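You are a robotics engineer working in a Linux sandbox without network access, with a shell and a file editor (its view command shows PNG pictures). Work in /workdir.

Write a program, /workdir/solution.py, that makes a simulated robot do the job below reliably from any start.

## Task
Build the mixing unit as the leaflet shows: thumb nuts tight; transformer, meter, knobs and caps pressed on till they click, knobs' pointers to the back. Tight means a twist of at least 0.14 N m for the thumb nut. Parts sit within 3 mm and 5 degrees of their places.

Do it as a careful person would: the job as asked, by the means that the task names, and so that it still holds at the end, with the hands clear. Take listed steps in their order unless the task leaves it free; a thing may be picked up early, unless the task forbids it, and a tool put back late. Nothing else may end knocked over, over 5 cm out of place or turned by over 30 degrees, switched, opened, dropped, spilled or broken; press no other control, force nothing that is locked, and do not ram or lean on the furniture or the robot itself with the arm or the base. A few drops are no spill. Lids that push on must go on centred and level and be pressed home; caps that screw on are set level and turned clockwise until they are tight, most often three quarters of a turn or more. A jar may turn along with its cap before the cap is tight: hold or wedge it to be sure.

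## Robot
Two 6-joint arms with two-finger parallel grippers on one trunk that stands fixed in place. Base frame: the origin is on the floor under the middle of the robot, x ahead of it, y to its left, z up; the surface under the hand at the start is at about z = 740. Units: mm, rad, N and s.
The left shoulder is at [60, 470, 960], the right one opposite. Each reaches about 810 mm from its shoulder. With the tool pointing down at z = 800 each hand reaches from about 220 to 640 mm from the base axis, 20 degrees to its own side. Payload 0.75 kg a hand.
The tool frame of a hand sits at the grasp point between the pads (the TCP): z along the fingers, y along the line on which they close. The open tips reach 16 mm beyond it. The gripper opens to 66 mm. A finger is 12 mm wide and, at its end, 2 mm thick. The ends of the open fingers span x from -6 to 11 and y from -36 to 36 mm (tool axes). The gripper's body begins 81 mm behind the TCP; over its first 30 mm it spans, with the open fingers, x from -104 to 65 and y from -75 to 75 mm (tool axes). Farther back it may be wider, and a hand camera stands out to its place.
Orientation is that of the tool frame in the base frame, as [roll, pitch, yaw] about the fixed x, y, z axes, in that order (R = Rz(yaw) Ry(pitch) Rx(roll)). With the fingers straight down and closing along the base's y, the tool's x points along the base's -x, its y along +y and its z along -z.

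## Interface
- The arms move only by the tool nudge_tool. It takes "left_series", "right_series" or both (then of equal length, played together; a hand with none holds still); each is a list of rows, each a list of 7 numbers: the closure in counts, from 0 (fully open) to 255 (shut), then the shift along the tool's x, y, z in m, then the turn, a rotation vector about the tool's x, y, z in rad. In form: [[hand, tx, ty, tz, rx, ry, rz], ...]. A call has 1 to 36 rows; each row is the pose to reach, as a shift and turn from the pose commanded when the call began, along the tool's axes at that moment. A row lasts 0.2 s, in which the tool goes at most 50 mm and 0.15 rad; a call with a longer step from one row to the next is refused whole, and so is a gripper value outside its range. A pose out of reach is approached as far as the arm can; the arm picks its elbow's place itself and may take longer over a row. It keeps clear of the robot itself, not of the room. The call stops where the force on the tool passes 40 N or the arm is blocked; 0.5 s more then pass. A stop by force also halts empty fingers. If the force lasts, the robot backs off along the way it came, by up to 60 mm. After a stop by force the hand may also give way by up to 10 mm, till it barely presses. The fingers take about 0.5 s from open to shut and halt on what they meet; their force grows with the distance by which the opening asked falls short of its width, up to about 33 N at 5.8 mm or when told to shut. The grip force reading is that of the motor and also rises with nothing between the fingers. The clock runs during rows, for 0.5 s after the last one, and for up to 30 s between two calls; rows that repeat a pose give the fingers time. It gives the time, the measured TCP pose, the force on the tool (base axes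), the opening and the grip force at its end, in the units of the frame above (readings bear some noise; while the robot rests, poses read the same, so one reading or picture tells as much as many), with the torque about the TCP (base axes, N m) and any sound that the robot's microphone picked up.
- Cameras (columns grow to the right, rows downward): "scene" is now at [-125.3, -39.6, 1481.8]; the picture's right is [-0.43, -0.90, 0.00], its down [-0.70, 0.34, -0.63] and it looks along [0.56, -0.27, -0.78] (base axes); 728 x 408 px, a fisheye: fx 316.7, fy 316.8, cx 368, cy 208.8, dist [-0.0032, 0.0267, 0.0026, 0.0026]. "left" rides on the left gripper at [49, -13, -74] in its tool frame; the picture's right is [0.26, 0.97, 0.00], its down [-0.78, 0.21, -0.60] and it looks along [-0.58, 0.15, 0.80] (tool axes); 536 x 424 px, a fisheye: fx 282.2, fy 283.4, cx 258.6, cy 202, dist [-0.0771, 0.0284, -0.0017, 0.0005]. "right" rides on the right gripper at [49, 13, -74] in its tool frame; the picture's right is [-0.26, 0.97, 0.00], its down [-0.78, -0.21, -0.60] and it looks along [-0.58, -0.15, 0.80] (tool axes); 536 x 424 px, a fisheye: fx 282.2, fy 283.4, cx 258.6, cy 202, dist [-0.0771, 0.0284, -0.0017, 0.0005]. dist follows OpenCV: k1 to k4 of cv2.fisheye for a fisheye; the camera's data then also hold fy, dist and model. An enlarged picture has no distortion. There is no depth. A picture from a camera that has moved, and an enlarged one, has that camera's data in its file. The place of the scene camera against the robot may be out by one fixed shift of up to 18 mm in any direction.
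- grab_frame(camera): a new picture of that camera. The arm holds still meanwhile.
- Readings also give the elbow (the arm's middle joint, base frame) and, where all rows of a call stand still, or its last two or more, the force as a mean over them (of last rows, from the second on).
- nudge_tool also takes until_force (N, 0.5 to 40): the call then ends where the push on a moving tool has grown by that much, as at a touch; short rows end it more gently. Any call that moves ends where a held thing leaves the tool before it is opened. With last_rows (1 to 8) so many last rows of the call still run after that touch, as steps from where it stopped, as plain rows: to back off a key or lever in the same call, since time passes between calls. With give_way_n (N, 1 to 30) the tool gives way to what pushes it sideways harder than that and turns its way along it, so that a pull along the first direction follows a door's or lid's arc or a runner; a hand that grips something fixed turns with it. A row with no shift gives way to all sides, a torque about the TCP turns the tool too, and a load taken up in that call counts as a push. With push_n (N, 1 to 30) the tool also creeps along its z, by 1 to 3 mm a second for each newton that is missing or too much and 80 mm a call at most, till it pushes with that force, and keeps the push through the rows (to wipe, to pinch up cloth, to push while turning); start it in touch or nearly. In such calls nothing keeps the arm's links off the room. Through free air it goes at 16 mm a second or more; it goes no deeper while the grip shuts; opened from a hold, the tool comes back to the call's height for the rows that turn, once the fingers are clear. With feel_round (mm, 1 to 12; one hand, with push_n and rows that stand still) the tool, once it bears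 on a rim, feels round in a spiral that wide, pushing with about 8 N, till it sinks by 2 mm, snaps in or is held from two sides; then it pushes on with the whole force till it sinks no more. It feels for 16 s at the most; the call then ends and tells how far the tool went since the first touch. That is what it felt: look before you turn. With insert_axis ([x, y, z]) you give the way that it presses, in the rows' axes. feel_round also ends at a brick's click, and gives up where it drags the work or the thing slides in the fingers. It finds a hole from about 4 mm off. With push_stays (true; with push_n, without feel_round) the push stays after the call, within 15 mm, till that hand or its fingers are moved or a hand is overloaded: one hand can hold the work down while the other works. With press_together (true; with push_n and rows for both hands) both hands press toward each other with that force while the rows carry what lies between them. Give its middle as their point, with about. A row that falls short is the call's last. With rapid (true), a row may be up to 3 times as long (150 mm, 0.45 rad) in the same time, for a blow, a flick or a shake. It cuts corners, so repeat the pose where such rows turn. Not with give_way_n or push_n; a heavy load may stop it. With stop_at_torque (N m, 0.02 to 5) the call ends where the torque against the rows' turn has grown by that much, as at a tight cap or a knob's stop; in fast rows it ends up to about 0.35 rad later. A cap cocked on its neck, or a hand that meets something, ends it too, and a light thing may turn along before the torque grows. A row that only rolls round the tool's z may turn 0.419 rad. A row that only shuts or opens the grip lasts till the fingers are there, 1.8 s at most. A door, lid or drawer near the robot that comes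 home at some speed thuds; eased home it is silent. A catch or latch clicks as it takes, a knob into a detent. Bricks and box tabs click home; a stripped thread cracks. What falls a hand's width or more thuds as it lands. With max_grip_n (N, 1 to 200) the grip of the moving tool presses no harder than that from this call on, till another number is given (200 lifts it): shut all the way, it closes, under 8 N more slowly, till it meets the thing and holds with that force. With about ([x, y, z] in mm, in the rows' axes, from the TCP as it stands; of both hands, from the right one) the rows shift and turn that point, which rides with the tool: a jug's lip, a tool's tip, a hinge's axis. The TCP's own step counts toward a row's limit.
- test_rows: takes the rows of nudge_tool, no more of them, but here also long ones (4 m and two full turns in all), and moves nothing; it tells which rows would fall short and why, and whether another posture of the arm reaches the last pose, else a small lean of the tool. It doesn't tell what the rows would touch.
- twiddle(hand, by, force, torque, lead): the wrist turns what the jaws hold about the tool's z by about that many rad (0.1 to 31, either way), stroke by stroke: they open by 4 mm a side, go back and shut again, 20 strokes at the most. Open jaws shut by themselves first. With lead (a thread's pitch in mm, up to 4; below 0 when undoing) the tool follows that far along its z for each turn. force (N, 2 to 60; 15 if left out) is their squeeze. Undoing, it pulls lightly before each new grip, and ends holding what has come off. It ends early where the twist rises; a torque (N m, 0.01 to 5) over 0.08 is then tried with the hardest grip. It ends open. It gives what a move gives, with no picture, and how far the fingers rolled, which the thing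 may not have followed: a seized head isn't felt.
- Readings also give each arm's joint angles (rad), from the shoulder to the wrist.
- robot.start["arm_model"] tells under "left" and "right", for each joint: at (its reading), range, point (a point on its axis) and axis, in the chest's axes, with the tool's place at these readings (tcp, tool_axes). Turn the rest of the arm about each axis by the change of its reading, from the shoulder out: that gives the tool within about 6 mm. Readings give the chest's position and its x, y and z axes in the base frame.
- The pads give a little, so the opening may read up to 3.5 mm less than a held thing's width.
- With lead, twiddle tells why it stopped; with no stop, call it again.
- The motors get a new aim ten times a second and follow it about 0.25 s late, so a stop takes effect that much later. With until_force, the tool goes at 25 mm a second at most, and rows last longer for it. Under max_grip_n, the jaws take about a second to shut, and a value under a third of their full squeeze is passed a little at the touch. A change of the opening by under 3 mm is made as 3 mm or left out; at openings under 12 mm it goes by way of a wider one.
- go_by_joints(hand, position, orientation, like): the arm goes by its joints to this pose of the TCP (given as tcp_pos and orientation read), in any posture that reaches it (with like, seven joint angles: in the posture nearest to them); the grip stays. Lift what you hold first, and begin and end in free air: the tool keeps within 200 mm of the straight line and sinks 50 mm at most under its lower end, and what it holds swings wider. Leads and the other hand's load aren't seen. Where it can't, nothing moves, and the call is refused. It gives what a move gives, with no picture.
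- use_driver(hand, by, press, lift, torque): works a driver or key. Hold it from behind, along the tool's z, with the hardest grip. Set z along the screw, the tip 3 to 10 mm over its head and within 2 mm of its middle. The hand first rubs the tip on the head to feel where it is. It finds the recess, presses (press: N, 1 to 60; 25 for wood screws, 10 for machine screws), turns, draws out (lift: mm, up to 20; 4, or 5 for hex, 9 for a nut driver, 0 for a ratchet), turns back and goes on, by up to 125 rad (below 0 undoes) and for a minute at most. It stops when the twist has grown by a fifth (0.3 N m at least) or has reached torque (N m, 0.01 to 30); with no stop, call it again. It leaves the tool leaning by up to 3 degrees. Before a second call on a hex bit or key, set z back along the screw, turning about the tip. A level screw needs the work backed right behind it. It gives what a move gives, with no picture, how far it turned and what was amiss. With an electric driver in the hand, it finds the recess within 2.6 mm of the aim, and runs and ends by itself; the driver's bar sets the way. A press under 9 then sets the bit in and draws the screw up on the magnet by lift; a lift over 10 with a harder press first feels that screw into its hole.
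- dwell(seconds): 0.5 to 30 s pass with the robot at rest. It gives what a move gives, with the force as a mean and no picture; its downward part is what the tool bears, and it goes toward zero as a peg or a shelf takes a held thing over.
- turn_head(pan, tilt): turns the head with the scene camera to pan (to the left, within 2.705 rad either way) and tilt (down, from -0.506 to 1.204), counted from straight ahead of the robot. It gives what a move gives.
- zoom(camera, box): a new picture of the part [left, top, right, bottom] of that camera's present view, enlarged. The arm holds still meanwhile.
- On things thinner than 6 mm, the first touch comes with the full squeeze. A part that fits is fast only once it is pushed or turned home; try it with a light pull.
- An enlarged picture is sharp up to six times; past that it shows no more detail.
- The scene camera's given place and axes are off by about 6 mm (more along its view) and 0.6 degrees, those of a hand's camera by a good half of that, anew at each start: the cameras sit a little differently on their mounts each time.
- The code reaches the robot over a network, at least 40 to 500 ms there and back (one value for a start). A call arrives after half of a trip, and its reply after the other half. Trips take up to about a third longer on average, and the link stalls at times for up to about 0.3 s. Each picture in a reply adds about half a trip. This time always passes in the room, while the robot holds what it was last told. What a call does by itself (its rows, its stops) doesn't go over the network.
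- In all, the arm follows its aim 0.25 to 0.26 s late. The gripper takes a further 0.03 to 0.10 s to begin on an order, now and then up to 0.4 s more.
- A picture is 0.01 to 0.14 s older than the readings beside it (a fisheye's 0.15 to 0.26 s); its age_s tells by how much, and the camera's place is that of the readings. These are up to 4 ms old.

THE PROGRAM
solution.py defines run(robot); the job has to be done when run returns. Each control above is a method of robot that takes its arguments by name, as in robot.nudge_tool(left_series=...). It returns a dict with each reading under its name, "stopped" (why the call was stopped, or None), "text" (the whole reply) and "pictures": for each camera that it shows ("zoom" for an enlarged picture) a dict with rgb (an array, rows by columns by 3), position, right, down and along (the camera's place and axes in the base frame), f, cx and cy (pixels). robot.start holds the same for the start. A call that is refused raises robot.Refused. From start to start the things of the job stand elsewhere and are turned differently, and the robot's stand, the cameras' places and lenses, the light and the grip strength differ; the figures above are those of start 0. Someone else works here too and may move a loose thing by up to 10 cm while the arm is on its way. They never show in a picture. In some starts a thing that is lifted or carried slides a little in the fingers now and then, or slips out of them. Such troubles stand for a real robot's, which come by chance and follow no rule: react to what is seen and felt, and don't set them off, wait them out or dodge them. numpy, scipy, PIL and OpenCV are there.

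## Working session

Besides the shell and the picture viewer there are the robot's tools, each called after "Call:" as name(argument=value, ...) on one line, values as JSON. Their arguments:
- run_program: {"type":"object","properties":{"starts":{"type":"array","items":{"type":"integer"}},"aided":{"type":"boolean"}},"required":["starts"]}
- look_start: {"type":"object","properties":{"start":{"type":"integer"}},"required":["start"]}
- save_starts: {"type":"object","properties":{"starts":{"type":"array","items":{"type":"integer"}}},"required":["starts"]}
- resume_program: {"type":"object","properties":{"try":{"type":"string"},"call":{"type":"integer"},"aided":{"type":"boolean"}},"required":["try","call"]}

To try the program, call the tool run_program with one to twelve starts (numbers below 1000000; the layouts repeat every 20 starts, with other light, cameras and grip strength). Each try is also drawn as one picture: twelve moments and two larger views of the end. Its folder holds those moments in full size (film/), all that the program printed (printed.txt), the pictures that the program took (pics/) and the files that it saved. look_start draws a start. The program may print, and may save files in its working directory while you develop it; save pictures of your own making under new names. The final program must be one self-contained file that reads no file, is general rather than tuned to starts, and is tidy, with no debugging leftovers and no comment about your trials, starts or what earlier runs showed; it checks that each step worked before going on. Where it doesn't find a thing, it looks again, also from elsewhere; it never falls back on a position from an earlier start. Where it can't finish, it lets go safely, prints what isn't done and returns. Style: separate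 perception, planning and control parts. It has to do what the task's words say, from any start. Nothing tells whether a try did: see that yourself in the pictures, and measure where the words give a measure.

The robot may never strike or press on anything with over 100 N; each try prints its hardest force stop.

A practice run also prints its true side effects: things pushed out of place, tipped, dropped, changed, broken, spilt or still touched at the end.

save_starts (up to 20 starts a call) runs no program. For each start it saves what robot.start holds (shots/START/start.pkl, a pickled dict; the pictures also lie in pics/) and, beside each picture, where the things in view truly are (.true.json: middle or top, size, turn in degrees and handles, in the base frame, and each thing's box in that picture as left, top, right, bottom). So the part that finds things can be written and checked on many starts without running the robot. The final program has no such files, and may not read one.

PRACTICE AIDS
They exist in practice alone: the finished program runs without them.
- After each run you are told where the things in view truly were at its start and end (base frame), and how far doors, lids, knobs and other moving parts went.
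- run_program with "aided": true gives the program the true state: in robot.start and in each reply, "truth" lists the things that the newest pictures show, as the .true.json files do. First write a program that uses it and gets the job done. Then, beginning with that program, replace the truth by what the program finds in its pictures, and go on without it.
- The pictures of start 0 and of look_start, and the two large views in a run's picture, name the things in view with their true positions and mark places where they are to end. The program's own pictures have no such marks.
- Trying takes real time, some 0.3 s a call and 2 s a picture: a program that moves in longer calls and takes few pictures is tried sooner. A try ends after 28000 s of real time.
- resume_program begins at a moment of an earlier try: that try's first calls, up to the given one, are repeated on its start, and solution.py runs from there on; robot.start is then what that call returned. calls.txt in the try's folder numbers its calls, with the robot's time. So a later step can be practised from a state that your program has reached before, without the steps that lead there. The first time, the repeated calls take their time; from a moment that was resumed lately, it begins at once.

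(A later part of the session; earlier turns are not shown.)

```bash
cd /workdir; cat src/d_vision.py src/f_kinematics.py src/g_cameras.py
```

```text
# =====================================================================================
# Perception: pictures, and fitting the edges of a known shape to them
# =====================================================================================


FISHEYE_FIELD = 1.0
DIRECTIONS = 12
CHANCE = 0.4


class Picture:
    """One picture, with its lens and the pose of its camera in the frame of the work in hand."""

    def __init__(self, data, camera):
        self.rgb = np.asarray(data["rgb"])
        self.size = np.array(self.rgb.shape[1::-1])
        self.f = np.array([data["f"], data.get("fy", data["f"])], float)
        self.centre = np.array([data["cx"], data["cy"]], float)
        self.dist = np.asarray(data["dist"], float) if data.get("model") == "fisheye" else None
        self.camera = camera
        self.blockers = []
        self.tone = cv2.GaussianBlur(self.rgb.astype(np.float32), (0, 0), 0.9)
        self.even = np.sqrt(self.tone + 10) * 20
        slope = np.linalg.norm(self.even[::4, 2::4] - self.even[::4, :-2:4], axis=2) / 2
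        self.grain = max(0.8, float(np.median(slope)))

    @cached_property
    def crests(self):
        """For each direction of an edge, how near each pixel is to the crest of one, 0 to 1."""
        offsets = np.dstack(np.meshgrid(*[np.arange(-4.0, 5)] * 2))
        strengths, tops = [], []
        for normal in np.arange(DIRECTIONS) * np.pi / DIRECTIONS:
            across, along = np.moveaxis(offsets @ rz(normal)[:2, :2], 2, 0)
            kernel = across * np.exp(-across ** 2 / 1.0 - along ** 2 / 10)
            slope = cv2.filter2D(self.even, -1, kernel / (kernel * across).sum())
            strengths.append(np.sqrt(cv2.transform(slope * slope, np.ones((1, 3)))))
            tops.append(cv2.dilate(strengths[-1], np.uint8((np.abs(along) < 0.6) & (np.abs(across) < 1.6))))
        strengths = np.array(strengths)
        crest = (strengths > 0.92 * np.array(tops)) & (strengths > 0.85 * strengths.max(0))
        sureness = crest * np.sqrt(np.clip((strengths / self.grain - 1.5) / 10, 0, 1))
        return np.array([cv2.GaussianBlur(cv2.dilate(layer, np.ones((3, 3))), (0, 0), 1.2) for layer in sureness])

    def _bend(self, theta):
        t2 = theta * theta
        k = self.dist
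        return 1 + t2 * (k[0] + t2 * (k[1] + t2 * (k[2] + t2 * k[3])))

    def project(self, points):
        P = (np.asarray(points, float) - self.camera[:3, 3]) @ self.camera[:3, :3]
        if self.dist is None:
            return self.centre + self.f * P[..., :2] / np.maximum(P[..., 2:], 1e-3)
        r = np.linalg.norm(P[..., :2], axis=-1, keepdims=True) + 1e-9
        theta = np.minimum(np.arctan2(r, P[..., 2:]), 1.6)
        return self.centre + self.f * P[..., :2] / r * theta * self._bend(theta)

    def rays(self, pixels):
        a = (np.asarray(pixels, float) - self.centre) / self.f
        if self.dist is None:
            d = unit(np.concatenate([a, np.ones_like(a[..., :1])], -1))
        else:
            bent = np.linalg.norm(a, axis=-1, keepdims=True) + 1e-9
            theta = bent
            for _ in range(10):
                theta = bent / self._bend(theta)
            d = np.concatenate([a / bent * np.sin(theta), np.cos(theta)], -1)
        return d @ self.camera[:3, :3].T

    def on_level(self, pixels, z):
        d = self.rays(pixels)
        return self.camera[:3, 3] + d * (z - self.camera[2, 3]) / d[..., 2:]

    def inside(self, pixels, margin=3):
        ok = ((pixels > margin) & (pixels < self.size - 1 - margin)).all(-1)
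        if self.dist is not None:
            ok &= np.linalg.norm((pixels - self.centre) / self.f, axis=-1) < FISHEYE_FIELD
        return ok

    def sample(self, pixels, image=None):
        image = self.tone if image is None else image
        flat = np.asarray(pixels, np.float32).reshape(-1, 2)
        width = 1024
        padded = np.zeros((-(-len(flat) // width) * width, 2), np.float32)
        padded[:len(flat)] = flat
        if not len(flat):
            return np.zeros((*np.shape(pixels)[:-1], 3), np.float32)
        out = cv2.remap(image, padded.reshape(-1, width, 2), None, cv2.INTER_LINEAR,
                        borderMode=cv2.BORDER_REPLICATE)
        return out.reshape(-1, 3)[:len(flat)].reshape(*np.shape(pixels)[:-1], 3).astype(np.float32)

    def in_frame(self, T):
        """The same picture for work in the frame of a thing that is at T."""
        other = copy.copy(self)
        other.camera = inv(T) @ self.camera
        other.blockers = [(shape, inv(T) @ at, margin) for shape, at, margin in self.blockers]
        return other

    def sees(self, points):
        """Which points are in the frame and not behind one of the picture's blockers."""
        ok = self.inside(self.project(points))
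        for shape, T, margin in self.blockers:
            back = inv(T)
            ok[ok] = ~shape.hides(apply(back, points[ok]), apply(back, self.camera[:3, 3]), margin)
        return ok


class Cutout(Picture):
    """The surroundings of a point in a picture, redrawn without distortion at so many pixels a mm."""

    def __init__(self, source, point, width, scale):
        eye, axes = source.camera[:3, 3], source.camera[:3, :3]
        scale = min(scale, 1.6 * source.f[0] / norm(point - eye))
        n, f = int(width * scale), scale * norm(point - eye)
        camera = pose(turn_onto(axes[:, 2], point - eye) @ axes, eye)
        steps = (np.arange(2 * n) / 2 - 0.25 - n / 2) / f
        pixels = source.project(apply(camera, np.dstack([*np.meshgrid(steps, steps), np.ones((2 * n, 2 * n))])))
        fine = cv2.remap(source.rgb, pixels.astype(np.float32), None, cv2.INTER_LINEAR, borderMode=cv2.BORDER_REPLICATE)
        super().__init__(dict(rgb=cv2.resize(fine, (n, n), interpolation=cv2.INTER_AREA), f=f, cx=n / 2, cy=n / 2), camera)
        self.source, self.scale = source, scale

    def sees(self, points):
        return self.inside(self.project(points)) & self.source.sees(points)


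class Outline:
    """The edge points of a shape that one picture should show when the shape is at a pose."""

    def __init__(self, shape, T, picture, most=700):
        eye = apply(inv(T), picture.camera[:3, 3])
        points = shape.edge_points(eye)
        facing = shape.rows[:, 6:9]
        ok = ~facing.any(1) | ((unit(eye - points) * facing).sum(1) > 0.1)
        ok[ok] = picture.sees(apply(T, points[ok]))
        index = np.flatnonzero(ok)
        if len(index) > 2 * most:
            index = index[np.linspace(0, len(index) - 1, 2 * most).astype(int)]
        self.index = index[~shape.hides(points[index], eye)]
        self.points = points[self.index]
        self.weights = shape.rows[self.index, 10]
        self.picture = picture
        self.pixels = picture.project(apply(T, self.points))
        ahead = picture.project(apply(T, self.points + 0.1 * shape.rows[self.index, 3:6]))
        self.along = unit(ahead - self.pixels)
        self.lengths = shape.step * np.linalg.norm(np.cross(unit(self.points - eye), shape.rows[self.index, 3:6]), axis=1)
        self.normals = self.along[:, ::-1] * (1, -1)

    def find_edges(self, reach, keep=3):
        """Looks across the outline for edges: their offsets in pixels and how sure each is, 0 to 1."""
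        s = np.arange(-reach - 3, reach + 4, dtype=float)
        across = self.pixels[:, None] + s[:, None] * self.normals[:, None]
        profile = sum(self.picture.sample(across + k * self.along[:, None]) for k in (-2, 0, 2)) / 3
        slopes = (profile[:, 2:] - profile[:, :-2]) / 2
        slope = np.linalg.norm(slopes, axis=2) + 1e-6
        left, mid, right = slope[:, 1:-3], slope[:, 2:-2], slope[:, 3:-1]
        sharpness = np.clip(3.2 - 4 * np.minimum(slope[:, :-4], slope[:, 4:]) / mid, 0.15, 1)
        strength = np.linalg.norm(slopes[:, 2:-2] * 10 / np.sqrt(profile[:, 3:-3] + 10), axis=2)
        strength *= (mid > left) & (mid >= right) & (strength > 0.25 * strength.max(1, keepdims=True))
        offset = s[3:-3] + np.clip((left - right) / (2 * (left - 2 * mid + right) - 1e-6), -0.5, 0.5)
        best = np.argsort(-strength, 1)[:, :keep]
        self.offsets = np.take_along_axis(offset, best, 1)
        self.sureness = np.take_along_axis(sharpness * np.clip((strength / self.picture.grain - 1.5) / 3, 0, 1), best, 1)

    def misfit(self, T, scale):
        """Distance from each point to the edge that suits it best, and its robust weight."""
        moved = ((self.picture.project(apply(T, self.points)) - self.pixels) * self.normals).sum(1)
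        errors = self.offsets - moved[:, None]
        merit = self.sureness * np.maximum(0, 1 - (errors / scale) ** 2) ** 2
        pick = (np.arange(len(moved)), merit.argmax(1))
        return errors[pick], merit[pick]

    def jacobian(self, T, pivot):
        P = apply(T, self.points)
        here = self.picture.project(P)
        G = np.stack([((self.picture.project(P + 0.01 * e) - here) * self.normals).sum(1) * 100
                      for e in np.eye(3)], 1)
        return np.c_[G, np.cross(P - pivot, G)]

    def shift_scores(self, shifts):
        """How well the outline lies on edges of its own direction when slid about in the picture."""
        layer = np.round(np.arctan2(*self.normals.T[::-1]) / np.pi * DIRECTIONS).astype(int) % DIRECTIONS
        x, y = (np.clip(np.round(self.pixels[:, i] + shifts[:, i, None]).astype(int), 0, self.picture.size[i] - 1)
                for i in (0, 1))
        return (self.picture.crests[layer, y, x] - CHANCE) @ (self.weights * self.lengths)


class Fit:
    """A fitted pose, the share of its outline that lies on edges, and its standard errors."""

    def __init__(self, T, score, count, covariance):
        self.T, self.score, self.count, self.covariance = T, score, count, covariance
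        self.sigma = np.sqrt(np.diag(covariance))


def fit_edges(shape, T, pictures, sigma, reaches=(12, 7, 4, 3), pivot=None, prior=None, most=700):
    """Moves the shape till its edges lie on those of the pictures.

    sigma holds the standard errors of the prior pose: three shifts, then three turns about the pivot.
    """
    prior = T if prior is None else prior
    pivot = prior[:3, 3] if pivot is None else pivot
    anchor = apply(inv(prior), pivot)
    stiffness = np.diag(1 / np.asarray(sigma, float) ** 2)
    H = stiffness
    for reach in reaches:
        outlines = [o for o in (Outline(shape, T, p, most) for p in pictures) if len(o.index)]
        if not outlines:
            return Fit(T, 0.0, 0, np.linalg.inv(stiffness))
        for o in outlines:
            o.find_edges(reach)
        for scale in np.maximum(np.array([1.3, 1.0, 0.8, 0.6]) * reach, 1.6):
            pivot = apply(T, anchor)
            H = stiffness.copy()
            b = -stiffness @ np.r_[pivot - apply(prior, anchor), rotvec(T @ inv(prior))]
            for o in outlines:
                errors, merit = o.misfit(T, scale)
                J = o.jacobian(T, pivot)
                w = merit * o.weights / (0.6 * scale) ** 2
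                H += J.T @ (J * w[:, None])
                b += J.T @ (w * errors)
            step = np.linalg.solve(H, b)
            T = shifted(turned(T, rot(step[3:]), pivot), step[:3])
    merit = np.concatenate([o.misfit(T, 3.0)[1] for o in outlines])
    weights = np.concatenate([o.weights for o in outlines])
    return Fit(T, float(merit @ weights / weights.sum()), len(merit), np.linalg.inv(H))


def slide_to_edges(shape, T, picture, reach, keep=3, most=150):
    """Poses near T, turned about the camera, at which the outline lies best on edges."""
    outline = Outline(shape, T, picture, most)
    if len(outline.index) < 10:
        return [T]
    stride = max(1.5, reach / 22)
    steps = np.arange(-reach, reach + 0.1, stride)
    shifts = np.stack(np.meshgrid(steps, steps), -1).reshape(-1, 2)
    scores = cv2.GaussianBlur(outline.shift_scores(shifts).reshape(len(steps), -1), (0, 0), 0.8)
    peaks = np.flatnonzero(scores == cv2.dilate(scores, np.ones((5, 5))))
    middle = outline.pixels.mean(0)
    return [turned(T, turn_onto(picture.rays(middle), picture.rays(middle + shifts[i])), picture.camera[:3, 3])
            for i in peaks[np.argsort(-scores.ravel()[peaks])][:keep]]


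def locate(shape, T, pictures, sigma, reach=10, rolls=(0.0,), pivot=None):
    """The best fit of a shape that lies within about reach pixels of T in the first picture."""
    first = pictures[0]
    view = unit(T[:3, 3] - first.camera[:3, 3])
    fits = [fit_edges(shape, start, [first], sigma, (7, 4, 3), pivot, T, most=300) for roll in rolls
            for start in slide_to_edges(shape, turned(T, rot(view * roll), T[:3, 3]), first, reach, keep=2)]
    return fit_edges(shape, max(fits, key=lambda f: f.score).T, pictures, sigma, (6, 4, 3), pivot, T)


def distinct(poses, keep, shift, turn):
    """The first poses that differ from each other by more than this shift or this turn."""
    kept = []
    for T in poses:
        if len(kept) < keep and all((np.array(gap(T, other)) > (shift, turn)).any() for other in kept):
            kept.append(T)
    return kept


def rectangles_in(picture, level, size, around, span, keep=4, cell=3.0):
    """Level poses at which a rectangle of this size has edges along all of its sides."""
    n = int(span / cell)
    steps = np.arange(-n, n + 1) * cell
    plan = np.dstack([*np.meshgrid(steps + around[0], steps + around[1]), np.full((len(steps),) * 2, level)])
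    pixels = picture.project(plan)
    view = np.sqrt(picture.sample(pixels) + 10).astype(np.float32)
    valid = picture.inside(pixels)[..., None]
    gx, gy = (cv2.Sobel(view, cv2.CV_32F, i, 1 - i) * valid for i in (1, 0))
    tensor = np.dstack([(gx * gx).sum(2), 2 * (gx * gy).sum(2), (gy * gy).sum(2)])
    a, b = (int(round(side / cell / 2)) for side in size)
    found = []
    for yaw in np.arange(-np.pi / 2, np.pi / 2, min(2.0 / max(a, b), 3 * DEG)):
        c, s = np.cos(yaw), np.sin(yaw)
        spin = cv2.getRotationMatrix2D((n, n), yaw / DEG, 1)
        t = cv2.warpAffine(tensor, spin, tensor.shape[:2])
        excess = t @ np.float32([c * c - s * s, 2 * c * s, s * s - c * c])
        ends, sides = (np.minimum(np.sqrt(np.maximum(sign * excess, 0)), 4.0) for sign in (1, -1))
        ends, sides = cv2.blur(ends, (3, 2 * b)), cv2.blur(sides, (2 * a, 3))
        score = np.sqrt(np.maximum([np.roll(ends, a, 1), np.roll(ends, -a, 1),
                                    np.roll(sides, b, 0), np.roll(sides, -b, 0)], 0)).sum(0)
        for _ in range(keep):
            _, best, _, (column, row) = cv2.minMaxLoc(score)
            found.append((best, pose(rz(yaw), rz(yaw) @ (steps[column], steps[row], 0) + (*around[:2], level))))
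            cv2.circle(score, (column, row), 4, 0.0, -1)
    return distinct([T for _, T in sorted(found, key=lambda item: -item[0])], keep, 15, 0.2)


# =====================================================================================
# The arm's geometry, and the calibration that tells where a hand truly is
# =====================================================================================

UPPER_ARM, FOREARM, HAND, ELBOW_OFFSET = 305.9, 300.0, 199.8, 0.1965
JOINT_RANGE = np.array([[-3.054, 3.054], [-1.815, 1.222], [0.035, 3.107],
                        [-3.054, 3.054], [-1.833, 2.199], [-3.054, 3.054]])
DOWN = np.diag([-1.0, 1.0, -1.0])


def tool_axes(yaw, lean=0.0, towards=0.0):
    """Fingers down and turned by yaw, then leaned so that the tips point towards a heading."""
    return rz(towards) @ ry(-lean) @ rz(yaw - towards) @ DOWN


class Linkage:
    """The joints of one arm, as its readings have them."""

    def __init__(self, name):
        self.sense = 1 if name == "right" else -1
        self.shoulder = np.array([60.0, -470.0 * self.sense, 960.0])

    def frames(self, q):
        """A point on each joint's axis, the axes, and the pose of the tool."""
        s = self.sense
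        waist = rz(s * q[0])
        elbow = self.shoulder + waist @ ry(q[1] + ELBOW_OFFSET)[:, 2] * UPPER_ARM
        forearm = waist @ ry(q[1] + q[2])
        wrist = elbow + forearm[:, 2] * FOREARM
        hand = forearm @ rz(s * q[3]) @ ry(q[4])
        origins = np.array([self.shoulder, self.shoulder, elbow, wrist, wrist, wrist])
        axes = np.array([s * EZ, waist[:, 1], waist[:, 1], s * forearm[:, 2], hand[:, 1], s * hand[:, 2]])
        return origins, axes, pose(hand @ rz(s * q[5]), wrist + hand[:, 2] * HAND)

    def forward(self, q):
        return self.frames(q)[2]

    def wrist_offset(self, T):
        return T[:3, 3] - T[:3, 2] * HAND - self.shoulder

    def inverse(self, T):
        """The joint angles for a pose; one out of reach gets the stretched arm."""
        w = self.wrist_offset(T)
        d = norm(w)
        bend = np.arccos(np.clip((d * d - UPPER_ARM ** 2 - FOREARM ** 2) / (2 * UPPER_ARM * FOREARM), -1, 1))
        rise = np.arccos(w[2] / d) - np.arctan2(FOREARM * np.sin(bend), UPPER_ARM + FOREARM * np.cos(bend))
        W = (rz(heading(w)) @ ry(rise + bend)).T @ T[:3, :3]
        s = self.sense
        return np.array([s * heading(w), rise - ELBOW_OFFSET, bend + ELBOW_OFFSET, s * heading(W[:, 2]),
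                         np.arccos(np.clip(W[2, 2], -1, 1)), s * np.arctan2(W[2, 1], -W[2, 0])])

    def weight_levers(self, q):
        """About the torque, in N m, that the arm's own weight puts on each joint."""
        origins, axes, T = self.frames(q)
        masses = [(0.8, origins[1:3].mean(0), 2), (0.9, origins[2:4].mean(0), 3), (0.9, apply(T, (-15, 0, -110)), 6)]
        return sum(-9.81e-3 * mass * twists(origins, axes, centre)[2] * (np.arange(6) < joints)
                   for mass, centre, joints in masses)


class Calibration:
    """The errors between an arm's readings and the truth: of its foot, its joints, its sag and its hand."""

    SPREAD = np.r_[[8, 8, 5], [0.01] * 3, [0.01, 0.015, 0.015, 0.03, 0.04, 0.04],
                   [1e-6, 0.001, 0.002, 0.01, 0.01, 1e-6], [3, 3, 2], [0.03] * 3]

    def __init__(self, linkage):
        self.linkage = linkage
        self.errors = np.zeros(len(self.SPREAD))

    def true_pose(self, q, errors=None):
        foot, offsets, sag, hand = (self.errors if errors is None else errors).reshape(4, 6)
        T = self.linkage.forward(q + offsets + sag * self.linkage.weight_levers(q)) @ pose(rot(hand[3:]), hand[:3])
        return shifted(turned(T, rot(foot[3:]), self.linkage.shoulder), foot[:3])

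    def joints_for(self, T):
        read = T
        for _ in range(3):
            q = self.linkage.inverse(read)
            read = self.linkage.forward(q) @ inv(self.true_pose(q)) @ T
        return self.linkage.inverse(read)

    def learn(self, sightings, camera_in_tool):
        """Fits the errors to pairs of joint angles and true camera poses; gives each pair's misfit in mm."""
        def misfits(errors):
            return np.array([difference(self.true_pose(q, errors) @ camera_in_tool, camera)
                             for q, camera in sightings]) * (1, 1, 1, 250, 250, 250)

        for scale in (np.inf, 10, 4, 2):
            r = misfits(self.errors)
            J = np.stack([(misfits(self.errors + d) - r).ravel() * 1e3 for d in np.diag(self.SPREAD) * 1e-3], 1)
            w = np.repeat(4 / (1 + (r ** 2).sum(1) / scale ** 2), 6)
            self.errors -= self.SPREAD * np.linalg.solve(J.T @ (J * w[:, None]) + np.eye(J.shape[1]),
                                                         J.T @ (w * r.ravel()) + self.errors / self.SPREAD)
        return np.linalg.norm(misfits(self.errors), axis=1)


# =====================================================================================
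# Perception: the cameras, and where they truly are
# =====================================================================================


def given_pose(data):
    u, _, v = np.linalg.svd(np.c_[data["right"], data["down"], data["along"]])
    return pose(u @ v, data["position"])


class Camera:
    """The scene camera. Its correction turns the pose that the robot gives for it into the true one."""

    def __init__(self, robot, name):
        self.robot, self.name = robot, name
        self.correction = np.eye(4)
        self.blockers = []

    def _picture(self, data):
        picture = Picture(data, self.correction @ given_pose(data))
        picture.blockers = list(self.blockers)
        return picture

    def _grab(self):
        return self.robot.grab_frame(camera=self.name)["pictures"][self.name]

    def wide(self):
        return self._picture(self._grab())

    def enlarged(self, wide, point, width):
        """The surroundings of a point in the newest wide picture, about width mm across."""
        half = max(width / 2 / norm(point - wide.camera[:3, 3]) * wide.f[0], 30)
        centre = np.clip(wide.project(point), 20, wide.size - 20)
        box = np.r_[np.maximum(centre - half, 0), np.minimum(centre + half, wide.size - 1)]
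        return self._picture(self.robot.zoom(camera=self.name, box=box.astype(int).tolist())["pictures"]["zoom"])

    def correct(self, change, pictures):
        self.correction = change @ self.correction
        for picture in pictures:
            picture.camera = change @ picture.camera


class HandCamera(Camera):
    """The camera on a hand. It finds its own place on the hand from the fingers in its picture."""

    def __init__(self, robot, arm):
        super().__init__(robot, arm.name)
        self.arm = arm
        self.given_mount = inv(arm.read) @ given_pose(robot.start["pictures"][arm.name])
        self.mount = self.given_mount

    def _grab(self):
        for _ in range(3):
            data = super()._grab()
            read = given_pose(data) @ inv(self.given_mount)
            moved = gap(read, self.arm.read)[0]
            self.arm.read = read
            if moved < 0.8:
                break
        tool = self.arm.tool
        self.correction = tool @ self.mount @ inv(given_pose(data))
        self.blockers = [(hand_shape(self.arm.opening), tool, 1.0)]
        return data

    def finger_view(self):
        """Pictures of the fingers in the frame of the tool, with the opening."""
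        wide = self.wide()
        tool = self.arm.tool
        pictures = [wide, self.enlarged(wide, apply(tool, (0, 0, 0)), 40 + self.arm.opening)]
        for picture in pictures:
            picture.camera, picture.blockers = inv(tool) @ picture.camera, []
        return fingers_shape(self.arm.opening), pictures

    def find_mount(self, views):
        """Sets the mount from views of the fingers; gives how well they fit."""
        eye = self.mount[:3, 3]
        sigma = [4, 4, 4, 0.01, 0.01, 0.01]
        shape, pictures = views[0]
        along = unit(-eye)
        T = max((fit_edges(shape, start, pictures[:1], sigma, (9, 6, 4, 3), eye, np.eye(4))
                 for depth in (-7, -2.5, 2.5, 7)
                 for start in slide_to_edges(shape, pose(p=along * depth), pictures[0], 30)),
                key=lambda f: f.score).T
        fits = [fit_edges(shape, T, pictures, sigma, (8, 5, 3), eye, np.eye(4)) for shape, pictures in views]
        weights = [np.linalg.inv(f.covariance) for f in fits]
        mean = np.linalg.solve(sum(weights), sum(w @ difference(f.T @ pose(p=eye), pose(p=eye))
                                                 for w, f in zip(weights, fits)))
        self.mount = inv(shifted(turned(np.eye(4), rot(mean[3:]), eye), mean[:3])) @ self.mount
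        return min(f.score for f in fits)
```

```bash
cd /workdir; cat src/i_survey.py src/j_parts.py src/k_planning.py
```

```text
# =====================================================================================
# Perception: the survey of the table from the head
# =====================================================================================

FLAT = [5, 5, 0.05, 1e-4, 1e-4, 0.03]


class Fixture:
    """The case, the board or the panel. Its outline is a rectangle of this size at the height of its rim."""

    def __init__(self, name, shape, size, rim, weight):
        self.name, self.shape, self.size, self.rim, self.weight = name, shape, size, rim, weight
        self.T = None


def nearest_first(pictures, point):
    """The pictures that show a point, the one with it nearest to its middle first."""
    return sorted((p for p in pictures if p.inside(p.project(point), -80)),
                  key=lambda p: norm(p.project(point) - p.size / 2))


def find_mat(wide):
    fits = [locate(MAT, T, [wide], [12, 12, 12, 0.012, 0.012, 0.03], 4)
            for T in rectangles_in(wide, MAT_TOP, MAT_SIZE, (450, -250), 750, cell=5.0)]
    return max(fits, key=lambda f: f.score)


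def find_fixture(fixture, wide, tiles, mat, sigma):
    """The best fit of the case, the board or the panel that lies anywhere on the mat."""
    shape, size, rim = fixture.shape, fixture.size, fixture.rim
    level = mat[2, 3]
    fits = []
    for T in rectangles_in(wide, level + rim, size, mat[:3, 3], 560, keep=5, cell=4.0):
        for half_turn in (0, np.pi):
            start = shifted(T, -rim * EZ) @ pose(rz(half_turn))
            views = nearest_first(tiles, start[:3, 3])
            if views:
                fits.append(locate(shape, start, views, sigma, 12))
            if fits and fits[-1].score > 0.8:
                return fits[-1]
    return max(fits, key=lambda f: f.score, default=None)


def refind_fixture(fixture, wide, tiles, mat):
    """The fit of the case, the board or the panel where it was, or else wherever it is now."""
    def fit_at(T):
        return locate(fixture.shape, T, nearest_first(tiles, T[:3, 3]) or [wide], FLAT, 16)

    fits = [fit_at(fixture.T)]
    if fits[0].score < 0.75:
        fits += [fit_at(shifted(fixture.T, d)) for d in grid(*[np.arange(-100, 101, 20)] * 2, [0]) if norm(d) < 115]
        fits += filter(None, [find_fixture(fixture, wide, tiles, mat, FLAT)])
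    return max(fits, key=lambda fit: fit.score)


def levelling(resting, eye):
    """The change of the world that puts these sizes and poses level on top of the mat."""
    points = np.vstack([apply(T, [(i * size[0] / 2, j * size[1] / 2, 0) for i in (1, -1) for j in (1, -1)])
                        for size, T in resting])
    middle = points.mean(0)
    normal = np.linalg.svd(points - middle)[2][2]
    change = turned(np.eye(4), turn_onto(normal * np.sign(normal[2]), EZ), eye)
    return shifted(change, EZ * (MAT_TOP - apply(change, middle)[2]))


def laid_flat(T, level=MAT_TOP):
    return flat_pose(T[0, 3], T[1, 3], level, heading(T[:, 0]))


# =====================================================================================
# Perception: finding the small parts, and telling what they are and how they lie
# =====================================================================================

HUES = {"red": (-70, 11), "orange": (11, 37), "yellow": (37, 80), "green": (80, 180), "blue": (180, 290)}


class Part:
    """A small part as last seen. Its margins tell how sure it is which end is its top, and where it points."""

    inspected = False

    def __init__(self, kind, colour, T, score=0.0, merit=0.0):
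        self.kind, self.colour, self.T, self.score, self.merit = kind, colour, T, score, merit
        self.shape = kind.shape
        self.end_margin = self.spin_margin = 0.0

    @property
    def centre(self):
        return apply(self.T, self.kind.middle)

    @property
    def tilt(self):
        return angle_between(self.T[:3, 2], EZ)

    @property
    def name(self):
        return f"{self.colour} {self.kind.name}" if self.kind in (KNOB, CAP) else self.kind.name


def beyond_mat(mat, points):
    """How far points lie outside the mat's edges, along its length and its width."""
    return np.abs(apply(inv(mat), points)[..., :2]) - np.array(MAT_SIZE) / 2


def ground_level(mat, points, margin=0.0):
    return np.where(beyond_mat(mat, points).max(-1) < margin, MAT_TOP, TABLE_TOP)


def settled(kind, T, eye, mat):
    """The pose, slid along the line of sight, at which a part rests on the mat or the table."""
    ray = unit(eye - apply(T, kind.middle))
    for _ in range(2):
        skin = apply(T, kind.skin)
        T = shifted(T, ray * (ground_level(mat, skin, -2.0) - skin[:, 2]).max() / ray[2])
    return T


def resting_turns(kind, mat, point):
    """The turns in which a part may rest at a point: level, or slanting from an edge of the mat nearby."""
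    level = [rz(yaw) @ R for R in kind.resting_turns()
             for yaw in np.arange(0, np.pi, 12 * DEG)[:1 if kind.is_round and abs(R[2, 2]) > 0.5 else None]]
    turns = list(level)
    side = np.sign(apply(inv(mat), point))
    for axis, beyond in enumerate(beyond_mat(mat, point)):
        if -6 < beyond < 22:
            edge = np.cross(EZ, side[axis] * mat[:3, axis])
            turns += [rot(edge * slant * DEG) @ R for slant in (18, 38) for R in level]
    return turns


def colour_at(picture, kind, T):
    """The name of the colour that a part shows on its upper side."""
    top = np.r_[apply(T, kind.middle)[:2], apply(T, kind.skin)[:, 2].max() - 1]
    spots = top + grid(*[np.linspace(-5, 5, 7)] * 2, [0])
    rgb = np.median(picture.sample(picture.project(spots)), 0)
    hue = cv2.cvtColor(rgb[None, None], cv2.COLOR_RGB2HSV)[0, 0, 0]
    name = next(name for name, (low, high) in HUES.items() if (hue - low) % 360 < high - low)
    richness = np.ptp(rgb) / (rgb.max() + 1)
    if richness < 0.28:
        return "black" if rgb.max() < 190 else "yellow"
    return "black" if richness < 0.52 and rgb.max() < 150 and name in ("red", "orange") else name


def mark_evidence(shape, poses, picture):
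    """For each pose, how many of the shape's marks show, less those that should show and do not."""
    light, dark, facing = (np.array([shape.marks[:, i] @ T[:3, :3].T + T[:3, 3] * (i < 2) for T in poses])
                           for i in range(3))
    squareness = np.clip(5 * (unit(picture.camera[:3, 3] - light) * facing).sum(2) - 0.7, 0, 1)
    squareness *= picture.sees(light.reshape(-1, 3)).reshape(squareness.shape)
    light, dark = (picture.sample(picture.project(spots)).min(2) for spots in (light, dark))
    contrast = (light - dark) / (light + dark + 20)
    return 3 * (squareness * (np.clip(contrast / 0.1 - 1, -1, 1) + 0.2 * contrast)).sum(1)


def evidence(shape, T, picture):
    """The length in mm of the shape's edges that a picture shows, less a share of those that it lacks."""
    outline = Outline(shape, T, picture)
    if not len(outline.index):
        return 0.0
    outline.find_edges(3)
    found = outline.misfit(T, 3.0)[1]
    worth = (1 - CHANCE) * found * np.maximum(outline.weights, 1) - CHANCE * (1 - found) * outline.weights
    return worth @ outline.lengths + mark_evidence(shape, [T], picture)[0]


def both_ends(kind, T, picture):
    """For either end as the top: the spin that suits the marks best, and by what margin."""
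    ends = []
    for turns in kind.turns:
        merits = mark_evidence(kind.shape, T @ turns, picture)
        best = turns[merits.argmax()]
        others = turns[:, :3, 0] @ best[:3, 0] < 0.85
        ends.append((T @ best, merits.max() - merits[others].max(initial=-99)))
    return ends


def rough_poses(kind, view, point, mat, reach):
    """The poses near a point at which the plain body of a part lies best on edges."""
    steps = np.linspace(-reach, reach, 23) * view.scale
    shifts = grid(steps, steps)
    found = []
    for R in resting_turns(kind, mat, point):
        T = settled(kind, pose(R, point - R @ kind.middle), view.camera[:3, 3], mat)
        outline = Outline(kind.plain, T, view)
        if len(outline.index) > 10:
            scores = outline.shift_scores(shifts)
            aside = turn_onto(view.rays(view.centre), view.rays(view.centre + shifts[scores.argmax()]))
            found.append((scores.max(), turned(T, aside, view.camera[:3, 3])))
    return [T for _, T in sorted(found, key=lambda item: -item[0])[:12] if colour_at(view, kind, T) in kind.colours]


def refined(kind, T, view, mat, shape):
    T = settled(kind, T, view.camera[:3, 3], mat)
    lean = 0.004 if abs(T[2, 2]) > 0.9995 else 0.1
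    return fit_edges(shape, T, [view], [3, 3, 0.7, lean, lean, 0.2], (6, 4, 3), apply(T, kind.middle))


def as_part(kind, T, view, mat):
    """The part whose plain body lies at T, the right way round."""
    parts = []
    for start, spin_margin in both_ends(kind, T, view):
        fit = refined(kind, start, view, mat, kind.shape)
        parts.append(Part(kind, colour_at(view, kind, fit.T), fit.T, fit.score, evidence(kind.shape, fit.T, view)))
        parts[-1].spin_margin = spin_margin
        parts[-1].merit -= 12 * (fit.T[2, 2] < -0.6)
    other, part = sorted(parts, key=lambda part: part.merit)
    part.end_margin = part.merit - other.merit
    return part


def recognise(picture, point, mat, expected=None):
    """The part that lies near a point, or None. In doubt it is of the expected kind."""
    view = Cutout(picture, point, 92, 3.0)
    bodies = []
    for kind in KINDS:
        for T in distinct(rough_poses(kind, view, point, mat, 0.5 * kind.size.max() - 1), 4, 4, 0.45):
            T = refined(kind, T, view, mat, kind.plain).T
            bodies.append((evidence(kind.plain, T, view) + 12 * (kind is expected), kind, T))
    bodies.sort(key=lambda body: -body[0])
    parts = [as_part(kind, T, view, mat) for kind in KINDS
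             for T in distinct([T for merit, k, T in bodies if k is kind and merit > bodies[0][0] - 25], 2, 2, 0.2)]
    return max((part for part in parts if part.colour in part.kind.colours),
               key=lambda part: part.merit + 12 * (part.kind is expected), default=None)


def nearest_turn(kind, T, like):
    """Of the poses in which a part looks as it does at T, the one that is turned most like another."""
    if not kind.period:
        return pose(turn_onto(like[:3, 2], T[:3, 2]) @ like[:3, :3], T[:3, 3])
    return min((T @ pose(rz(spin)) for spin in np.arange(0, 6.28, kind.period)), key=lambda P: gap(P, like)[1])


def track(kind, T, picture, sigma, reach):
    """The fit of a part that is within reach mm of a pose, with the same end up."""
    middle = apply(T, kind.middle)
    view = Cutout(picture, middle, 2 * reach + 1.6 * kind.size.max(), 4.5)
    rolls = (0.0,) if kind.is_round else (0.0, 0.2, -0.2)
    found = locate(kind.plain, T, [view], sigma, reach * view.scale, rolls, middle).T
    if kind.period == 2 * np.pi:
        turns = found @ kind.turns[0]
        merits = mark_evidence(kind.shape, turns, view)
        found = turns[merits.argmax()] if merits.max() > max(merits[0] + 3, 8) else found
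    prior = pose(found[:3, :3], middle - found[:3, :3] @ kind.middle)
    return fit_edges(kind.shape, found, [view], sigma, (6, 4, 3), middle, prior)


def spots_in(picture, mat, cell=2.0):
    """Places on the table at which something stands out from both the row and the column that it lies in."""
    xs, ys = np.arange(-270, 230, cell), np.arange(-540, 600, cell)
    plan = apply(mat, grid(xs, ys, [6])).reshape(len(ys), len(xs), 3)
    pixels = picture.project(plan)
    view = picture.sample(pixels, picture.even)
    oddness = np.minimum(*(np.linalg.norm(view - np.median([np.roll(view, 5 * k, axis) for k in range(-5, 6)], 0), axis=2)
                           for axis in (0, 1)))
    oddness = cv2.GaussianBlur(np.clip(oddness - 12, 0, 50) * picture.inside(pixels), (0, 0), 6 / cell)
    peaks = (oddness == cv2.dilate(oddness, np.ones((9, 9)))) & (oddness > 7)
    points = plan[peaks][np.argsort(-oddness[peaks])]
    local = apply(inv(mat), points)[:, :2]
    return points[((local > TABLE_AREA[0]) & (local < TABLE_AREA[1])).all(1) & picture.sees(points + EZ * 6)]
# =====================================================================================
# Planning: what an arm can reach without touching anything, and the way there
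# =====================================================================================

WRIST_REACH = 596.0
JOINT_MARGIN = np.array([0.1, 0.04, 0.1, 0.1, 0.1, 0.15])


def finger_skin():
    """Rows of x, z and outward distance that cover a finger."""
    rows = []
    for z in (TIP, 14, 10, 5, 0, -7, -15, -25, -35, -46, -58, -70):
        front = np.interp(z, (-81, -46, -30, TIP), (22, 28, 18.3, 9.1))
        back = np.interp(z, (-50, TIP), (-25, -1))
        thick = np.interp(z, (-30, TIP), (18.4, 1.6))
        rows += [(x, z, outward) for x in np.linspace(back, front, 3 if z > -10 else 5) for outward in (0, thick)]
    return np.array(rows)


FINGER_SKIN = finger_skin()
RAIL = grid([-26, 0, 26], np.linspace(-76, 76, 11), [-73, -103])
BRACKET = grid(np.linspace(-121, -40, 6), [-26, 0, 26], [-93, -116, -140])
CAMERA = grid([45, 65], [-27, 0, 27], [-68, -97])
HAND_SKIN = np.vstack([RAIL, BRACKET, CAMERA])


def finger_points(opening):
    return np.hstack([finger_point(side, opening, *FINGER_SKIN.T) for side in (1, -1)]).T


def distance_to(obstacles, points, near=60.0):
    """The least distance from the points to the obstacles, up to near."""
    least = near
    for shape, T in obstacles:
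        local = (points - T[:3, 3]) @ T[:3, :3]
        close = local[((local > shape.bounds[0] - least) & (local < shape.bounds[1] + least)).all(1)]
        if len(close):
            least = min(least, shape.distance(close).min())
    return least


def arm_room(arm, T, obstacles, near=30.0):
    """The room left round the body of the hand and the forearm when the tool is at T."""
    elbow, wrist = arm.linkage.frames(arm.linkage.inverse(T))[0][2:4]
    links = np.vstack([np.linspace(elbow, wrist, 13), np.linspace(wrist, apply(T, (0, 0, -125)), 4)])
    return min(distance_to(obstacles, apply(T, HAND_SKIN), near), distance_to(obstacles, links, near + 38) - 38)


def arm_blockers(arm):
    """Rough shapes for what an arm hides from the head."""
    joints, _, T = arm.linkage.frames(arm.joints)
    chain = [joints[0] - EZ * 150, joints[0], joints[2], joints[3], apply(T, (0, 0, -90))]
    blockers = [(hand_shape(arm.opening), arm.tool, 10.0)]
    for a, b in zip(chain, chain[1:]):
        link = Shape(1e3)
        link.cylinder(0, 0, -40, norm(b - a) + 40, 105)
        blockers.append((link, pose(turn_onto(EZ, b - a), a), 0.0))
    return blockers


def finger_room(T, opening, obstacles, near=30.0):
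    return distance_to(obstacles, apply(T, finger_points(opening)), near)


def joint_room(arm, T):
    """How far, in rad, a pose is from the ends of the joints' ranges; negative where it is out of reach."""
    T = shifted(T, arm.linkage.shoulder - arm.shoulder)
    spare = WRIST_REACH - norm(arm.linkage.wrist_offset(T))
    if spare < 0:
        return spare
    q = arm.linkage.inverse(T)
    return min((q - JOINT_RANGE[:, 0] - JOINT_MARGIN).min(), (JOINT_RANGE[:, 1] - q - JOINT_MARGIN).min(),
               q[4] - 0.3, 1.7 - abs(q[3]))


def is_free(arm, T, opening, obstacles, room):
    return (joint_room(arm, T) > 0 and arm_room(arm, T, obstacles, room) >= room
            and finger_room(T, opening, obstacles, room) >= room)


def bearing(arm, point):
    return heading(point - arm.linkage.shoulder)


def view_pose(mount, point, distance, R, through=(14, 0, 16)):
    """The tool's pose at which its camera sees a point from this far, in line with a point of the tool."""
    eye = mount[:3, 3]
    return pose(R, point - R @ (eye + unit(through - eye) * distance))


def drawn_in(arm, towards, radius, height):
    return pose(tool_axes(towards), (arm.linkage.shoulder + rz(towards) @ (radius, 0, 0)) * (1, 1, 0) + EZ * height)


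def way_room(arm, start, goal, obstacles, load):
    """The least room for the arm, and for the fingers with their load, along the joints' straight way."""
    a, b = arm.linkage.inverse(start), arm.linkage.inverse(goal)
    shift, turn = gap(start, goal)
    carried = np.vstack([finger_points(arm.opening), *load])
    return np.min([(arm_room(arm, T, obstacles, 40), distance_to(obstacles, apply(T, carried), 30))
                   for T in map(arm.linkage.forward, np.linspace(a, b, int(max(shift / 20, turn / 0.15)) + 3))], 0)


def roomier(arm, T, obstacles):
    """The pose itself where the arm has room to swing; else one close by that leaves it more."""
    if arm_room(arm, T, obstacles) >= 28:
        return T
    poses = [shifted(T, rz(towards) @ (36, 0, 15)) for towards in np.arange(8) * np.pi / 4]
    return max((P for P in poses if joint_room(arm, P) > 0), key=lambda P: arm_room(arm, P, obstacles, 60), default=T)


def route(arm, goal, obstacles, load=()):
    """Poses that lead from where the arm is to the goal, as clear of the obstacles as its ends are."""
    start = arm.tool
    needed = np.minimum(*(way_room(arm, T, T, obstacles, load) for T in (start, goal))) * (0.85, 0.7)
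    raised = [shifted(T, EZ * max(890 - T[2, 3], 0)) for T in (start, goal)]
    raised = [T if joint_room(arm, T) > 0 else end for T, end in zip(raised, (start, goal))]
    near = [drawn_in(arm, bearing(arm, T[:3, 3]), 270, 960) for T in (start, goal)]
    middle = drawn_in(arm, arm.linkage.sense * 50 * DEG, 400, 950)
    choices = [[], raised[1:], raised[:1], raised, [middle], [raised[0], middle, raised[1]], near[:1], near[1:], near,
               [raised[0], *near, raised[1]]]
    best = (-np.inf, None)
    for stops in choices:
        poses = [start, *stops, goal]
        room = np.min([way_room(arm, a, b, obstacles, load) for a, b in zip(poses, poses[1:])], 0)
        if (room > np.minimum(needed, 4) - 1e-6).all():
            best = max(best, ((room - needed).min(), poses[1:]), key=lambda item: item[0])
        if best[0] >= 0:
            break
    return best[1]


def calibration_views(arm, mount, targets, obstacles, count):
    """Pairs of a target and a pose that sees it, in postures as unlike each other as can be."""
    random = np.random.default_rng(0)
    views = []
    for _ in range(500):
        target = targets[random.integers(len(targets))]
        point = target.T[:3, 3] + EZ * 15
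        ahead = bearing(arm, point)
        R = tool_axes(ahead + random.uniform(-2.6, 2.6), random.uniform(0, 40 * DEG), random.uniform(-np.pi, np.pi))
        T = view_pose(mount, point, random.uniform(200, 330), R)
        steep = unit(apply(T, mount[:3, 3]) - point)[2] > 0.62
        if steep and is_free(arm, T, FULL_OPENING, obstacles, 45):
            views.append((target, T))
    joints = np.array([arm.linkage.inverse(T) for _, T in views]) * (2, 2, 1.5, 1, 1, 0.4)
    chosen = [int(np.linalg.norm(joints - joints.mean(0), axis=1).argmin())]
    while len(chosen) < min(count, len(views)):
        chosen.append(int(np.linalg.norm(joints[:, None] - joints[chosen], axis=2).min(1).argmax()))
    return [views[i] for i in chosen]
```

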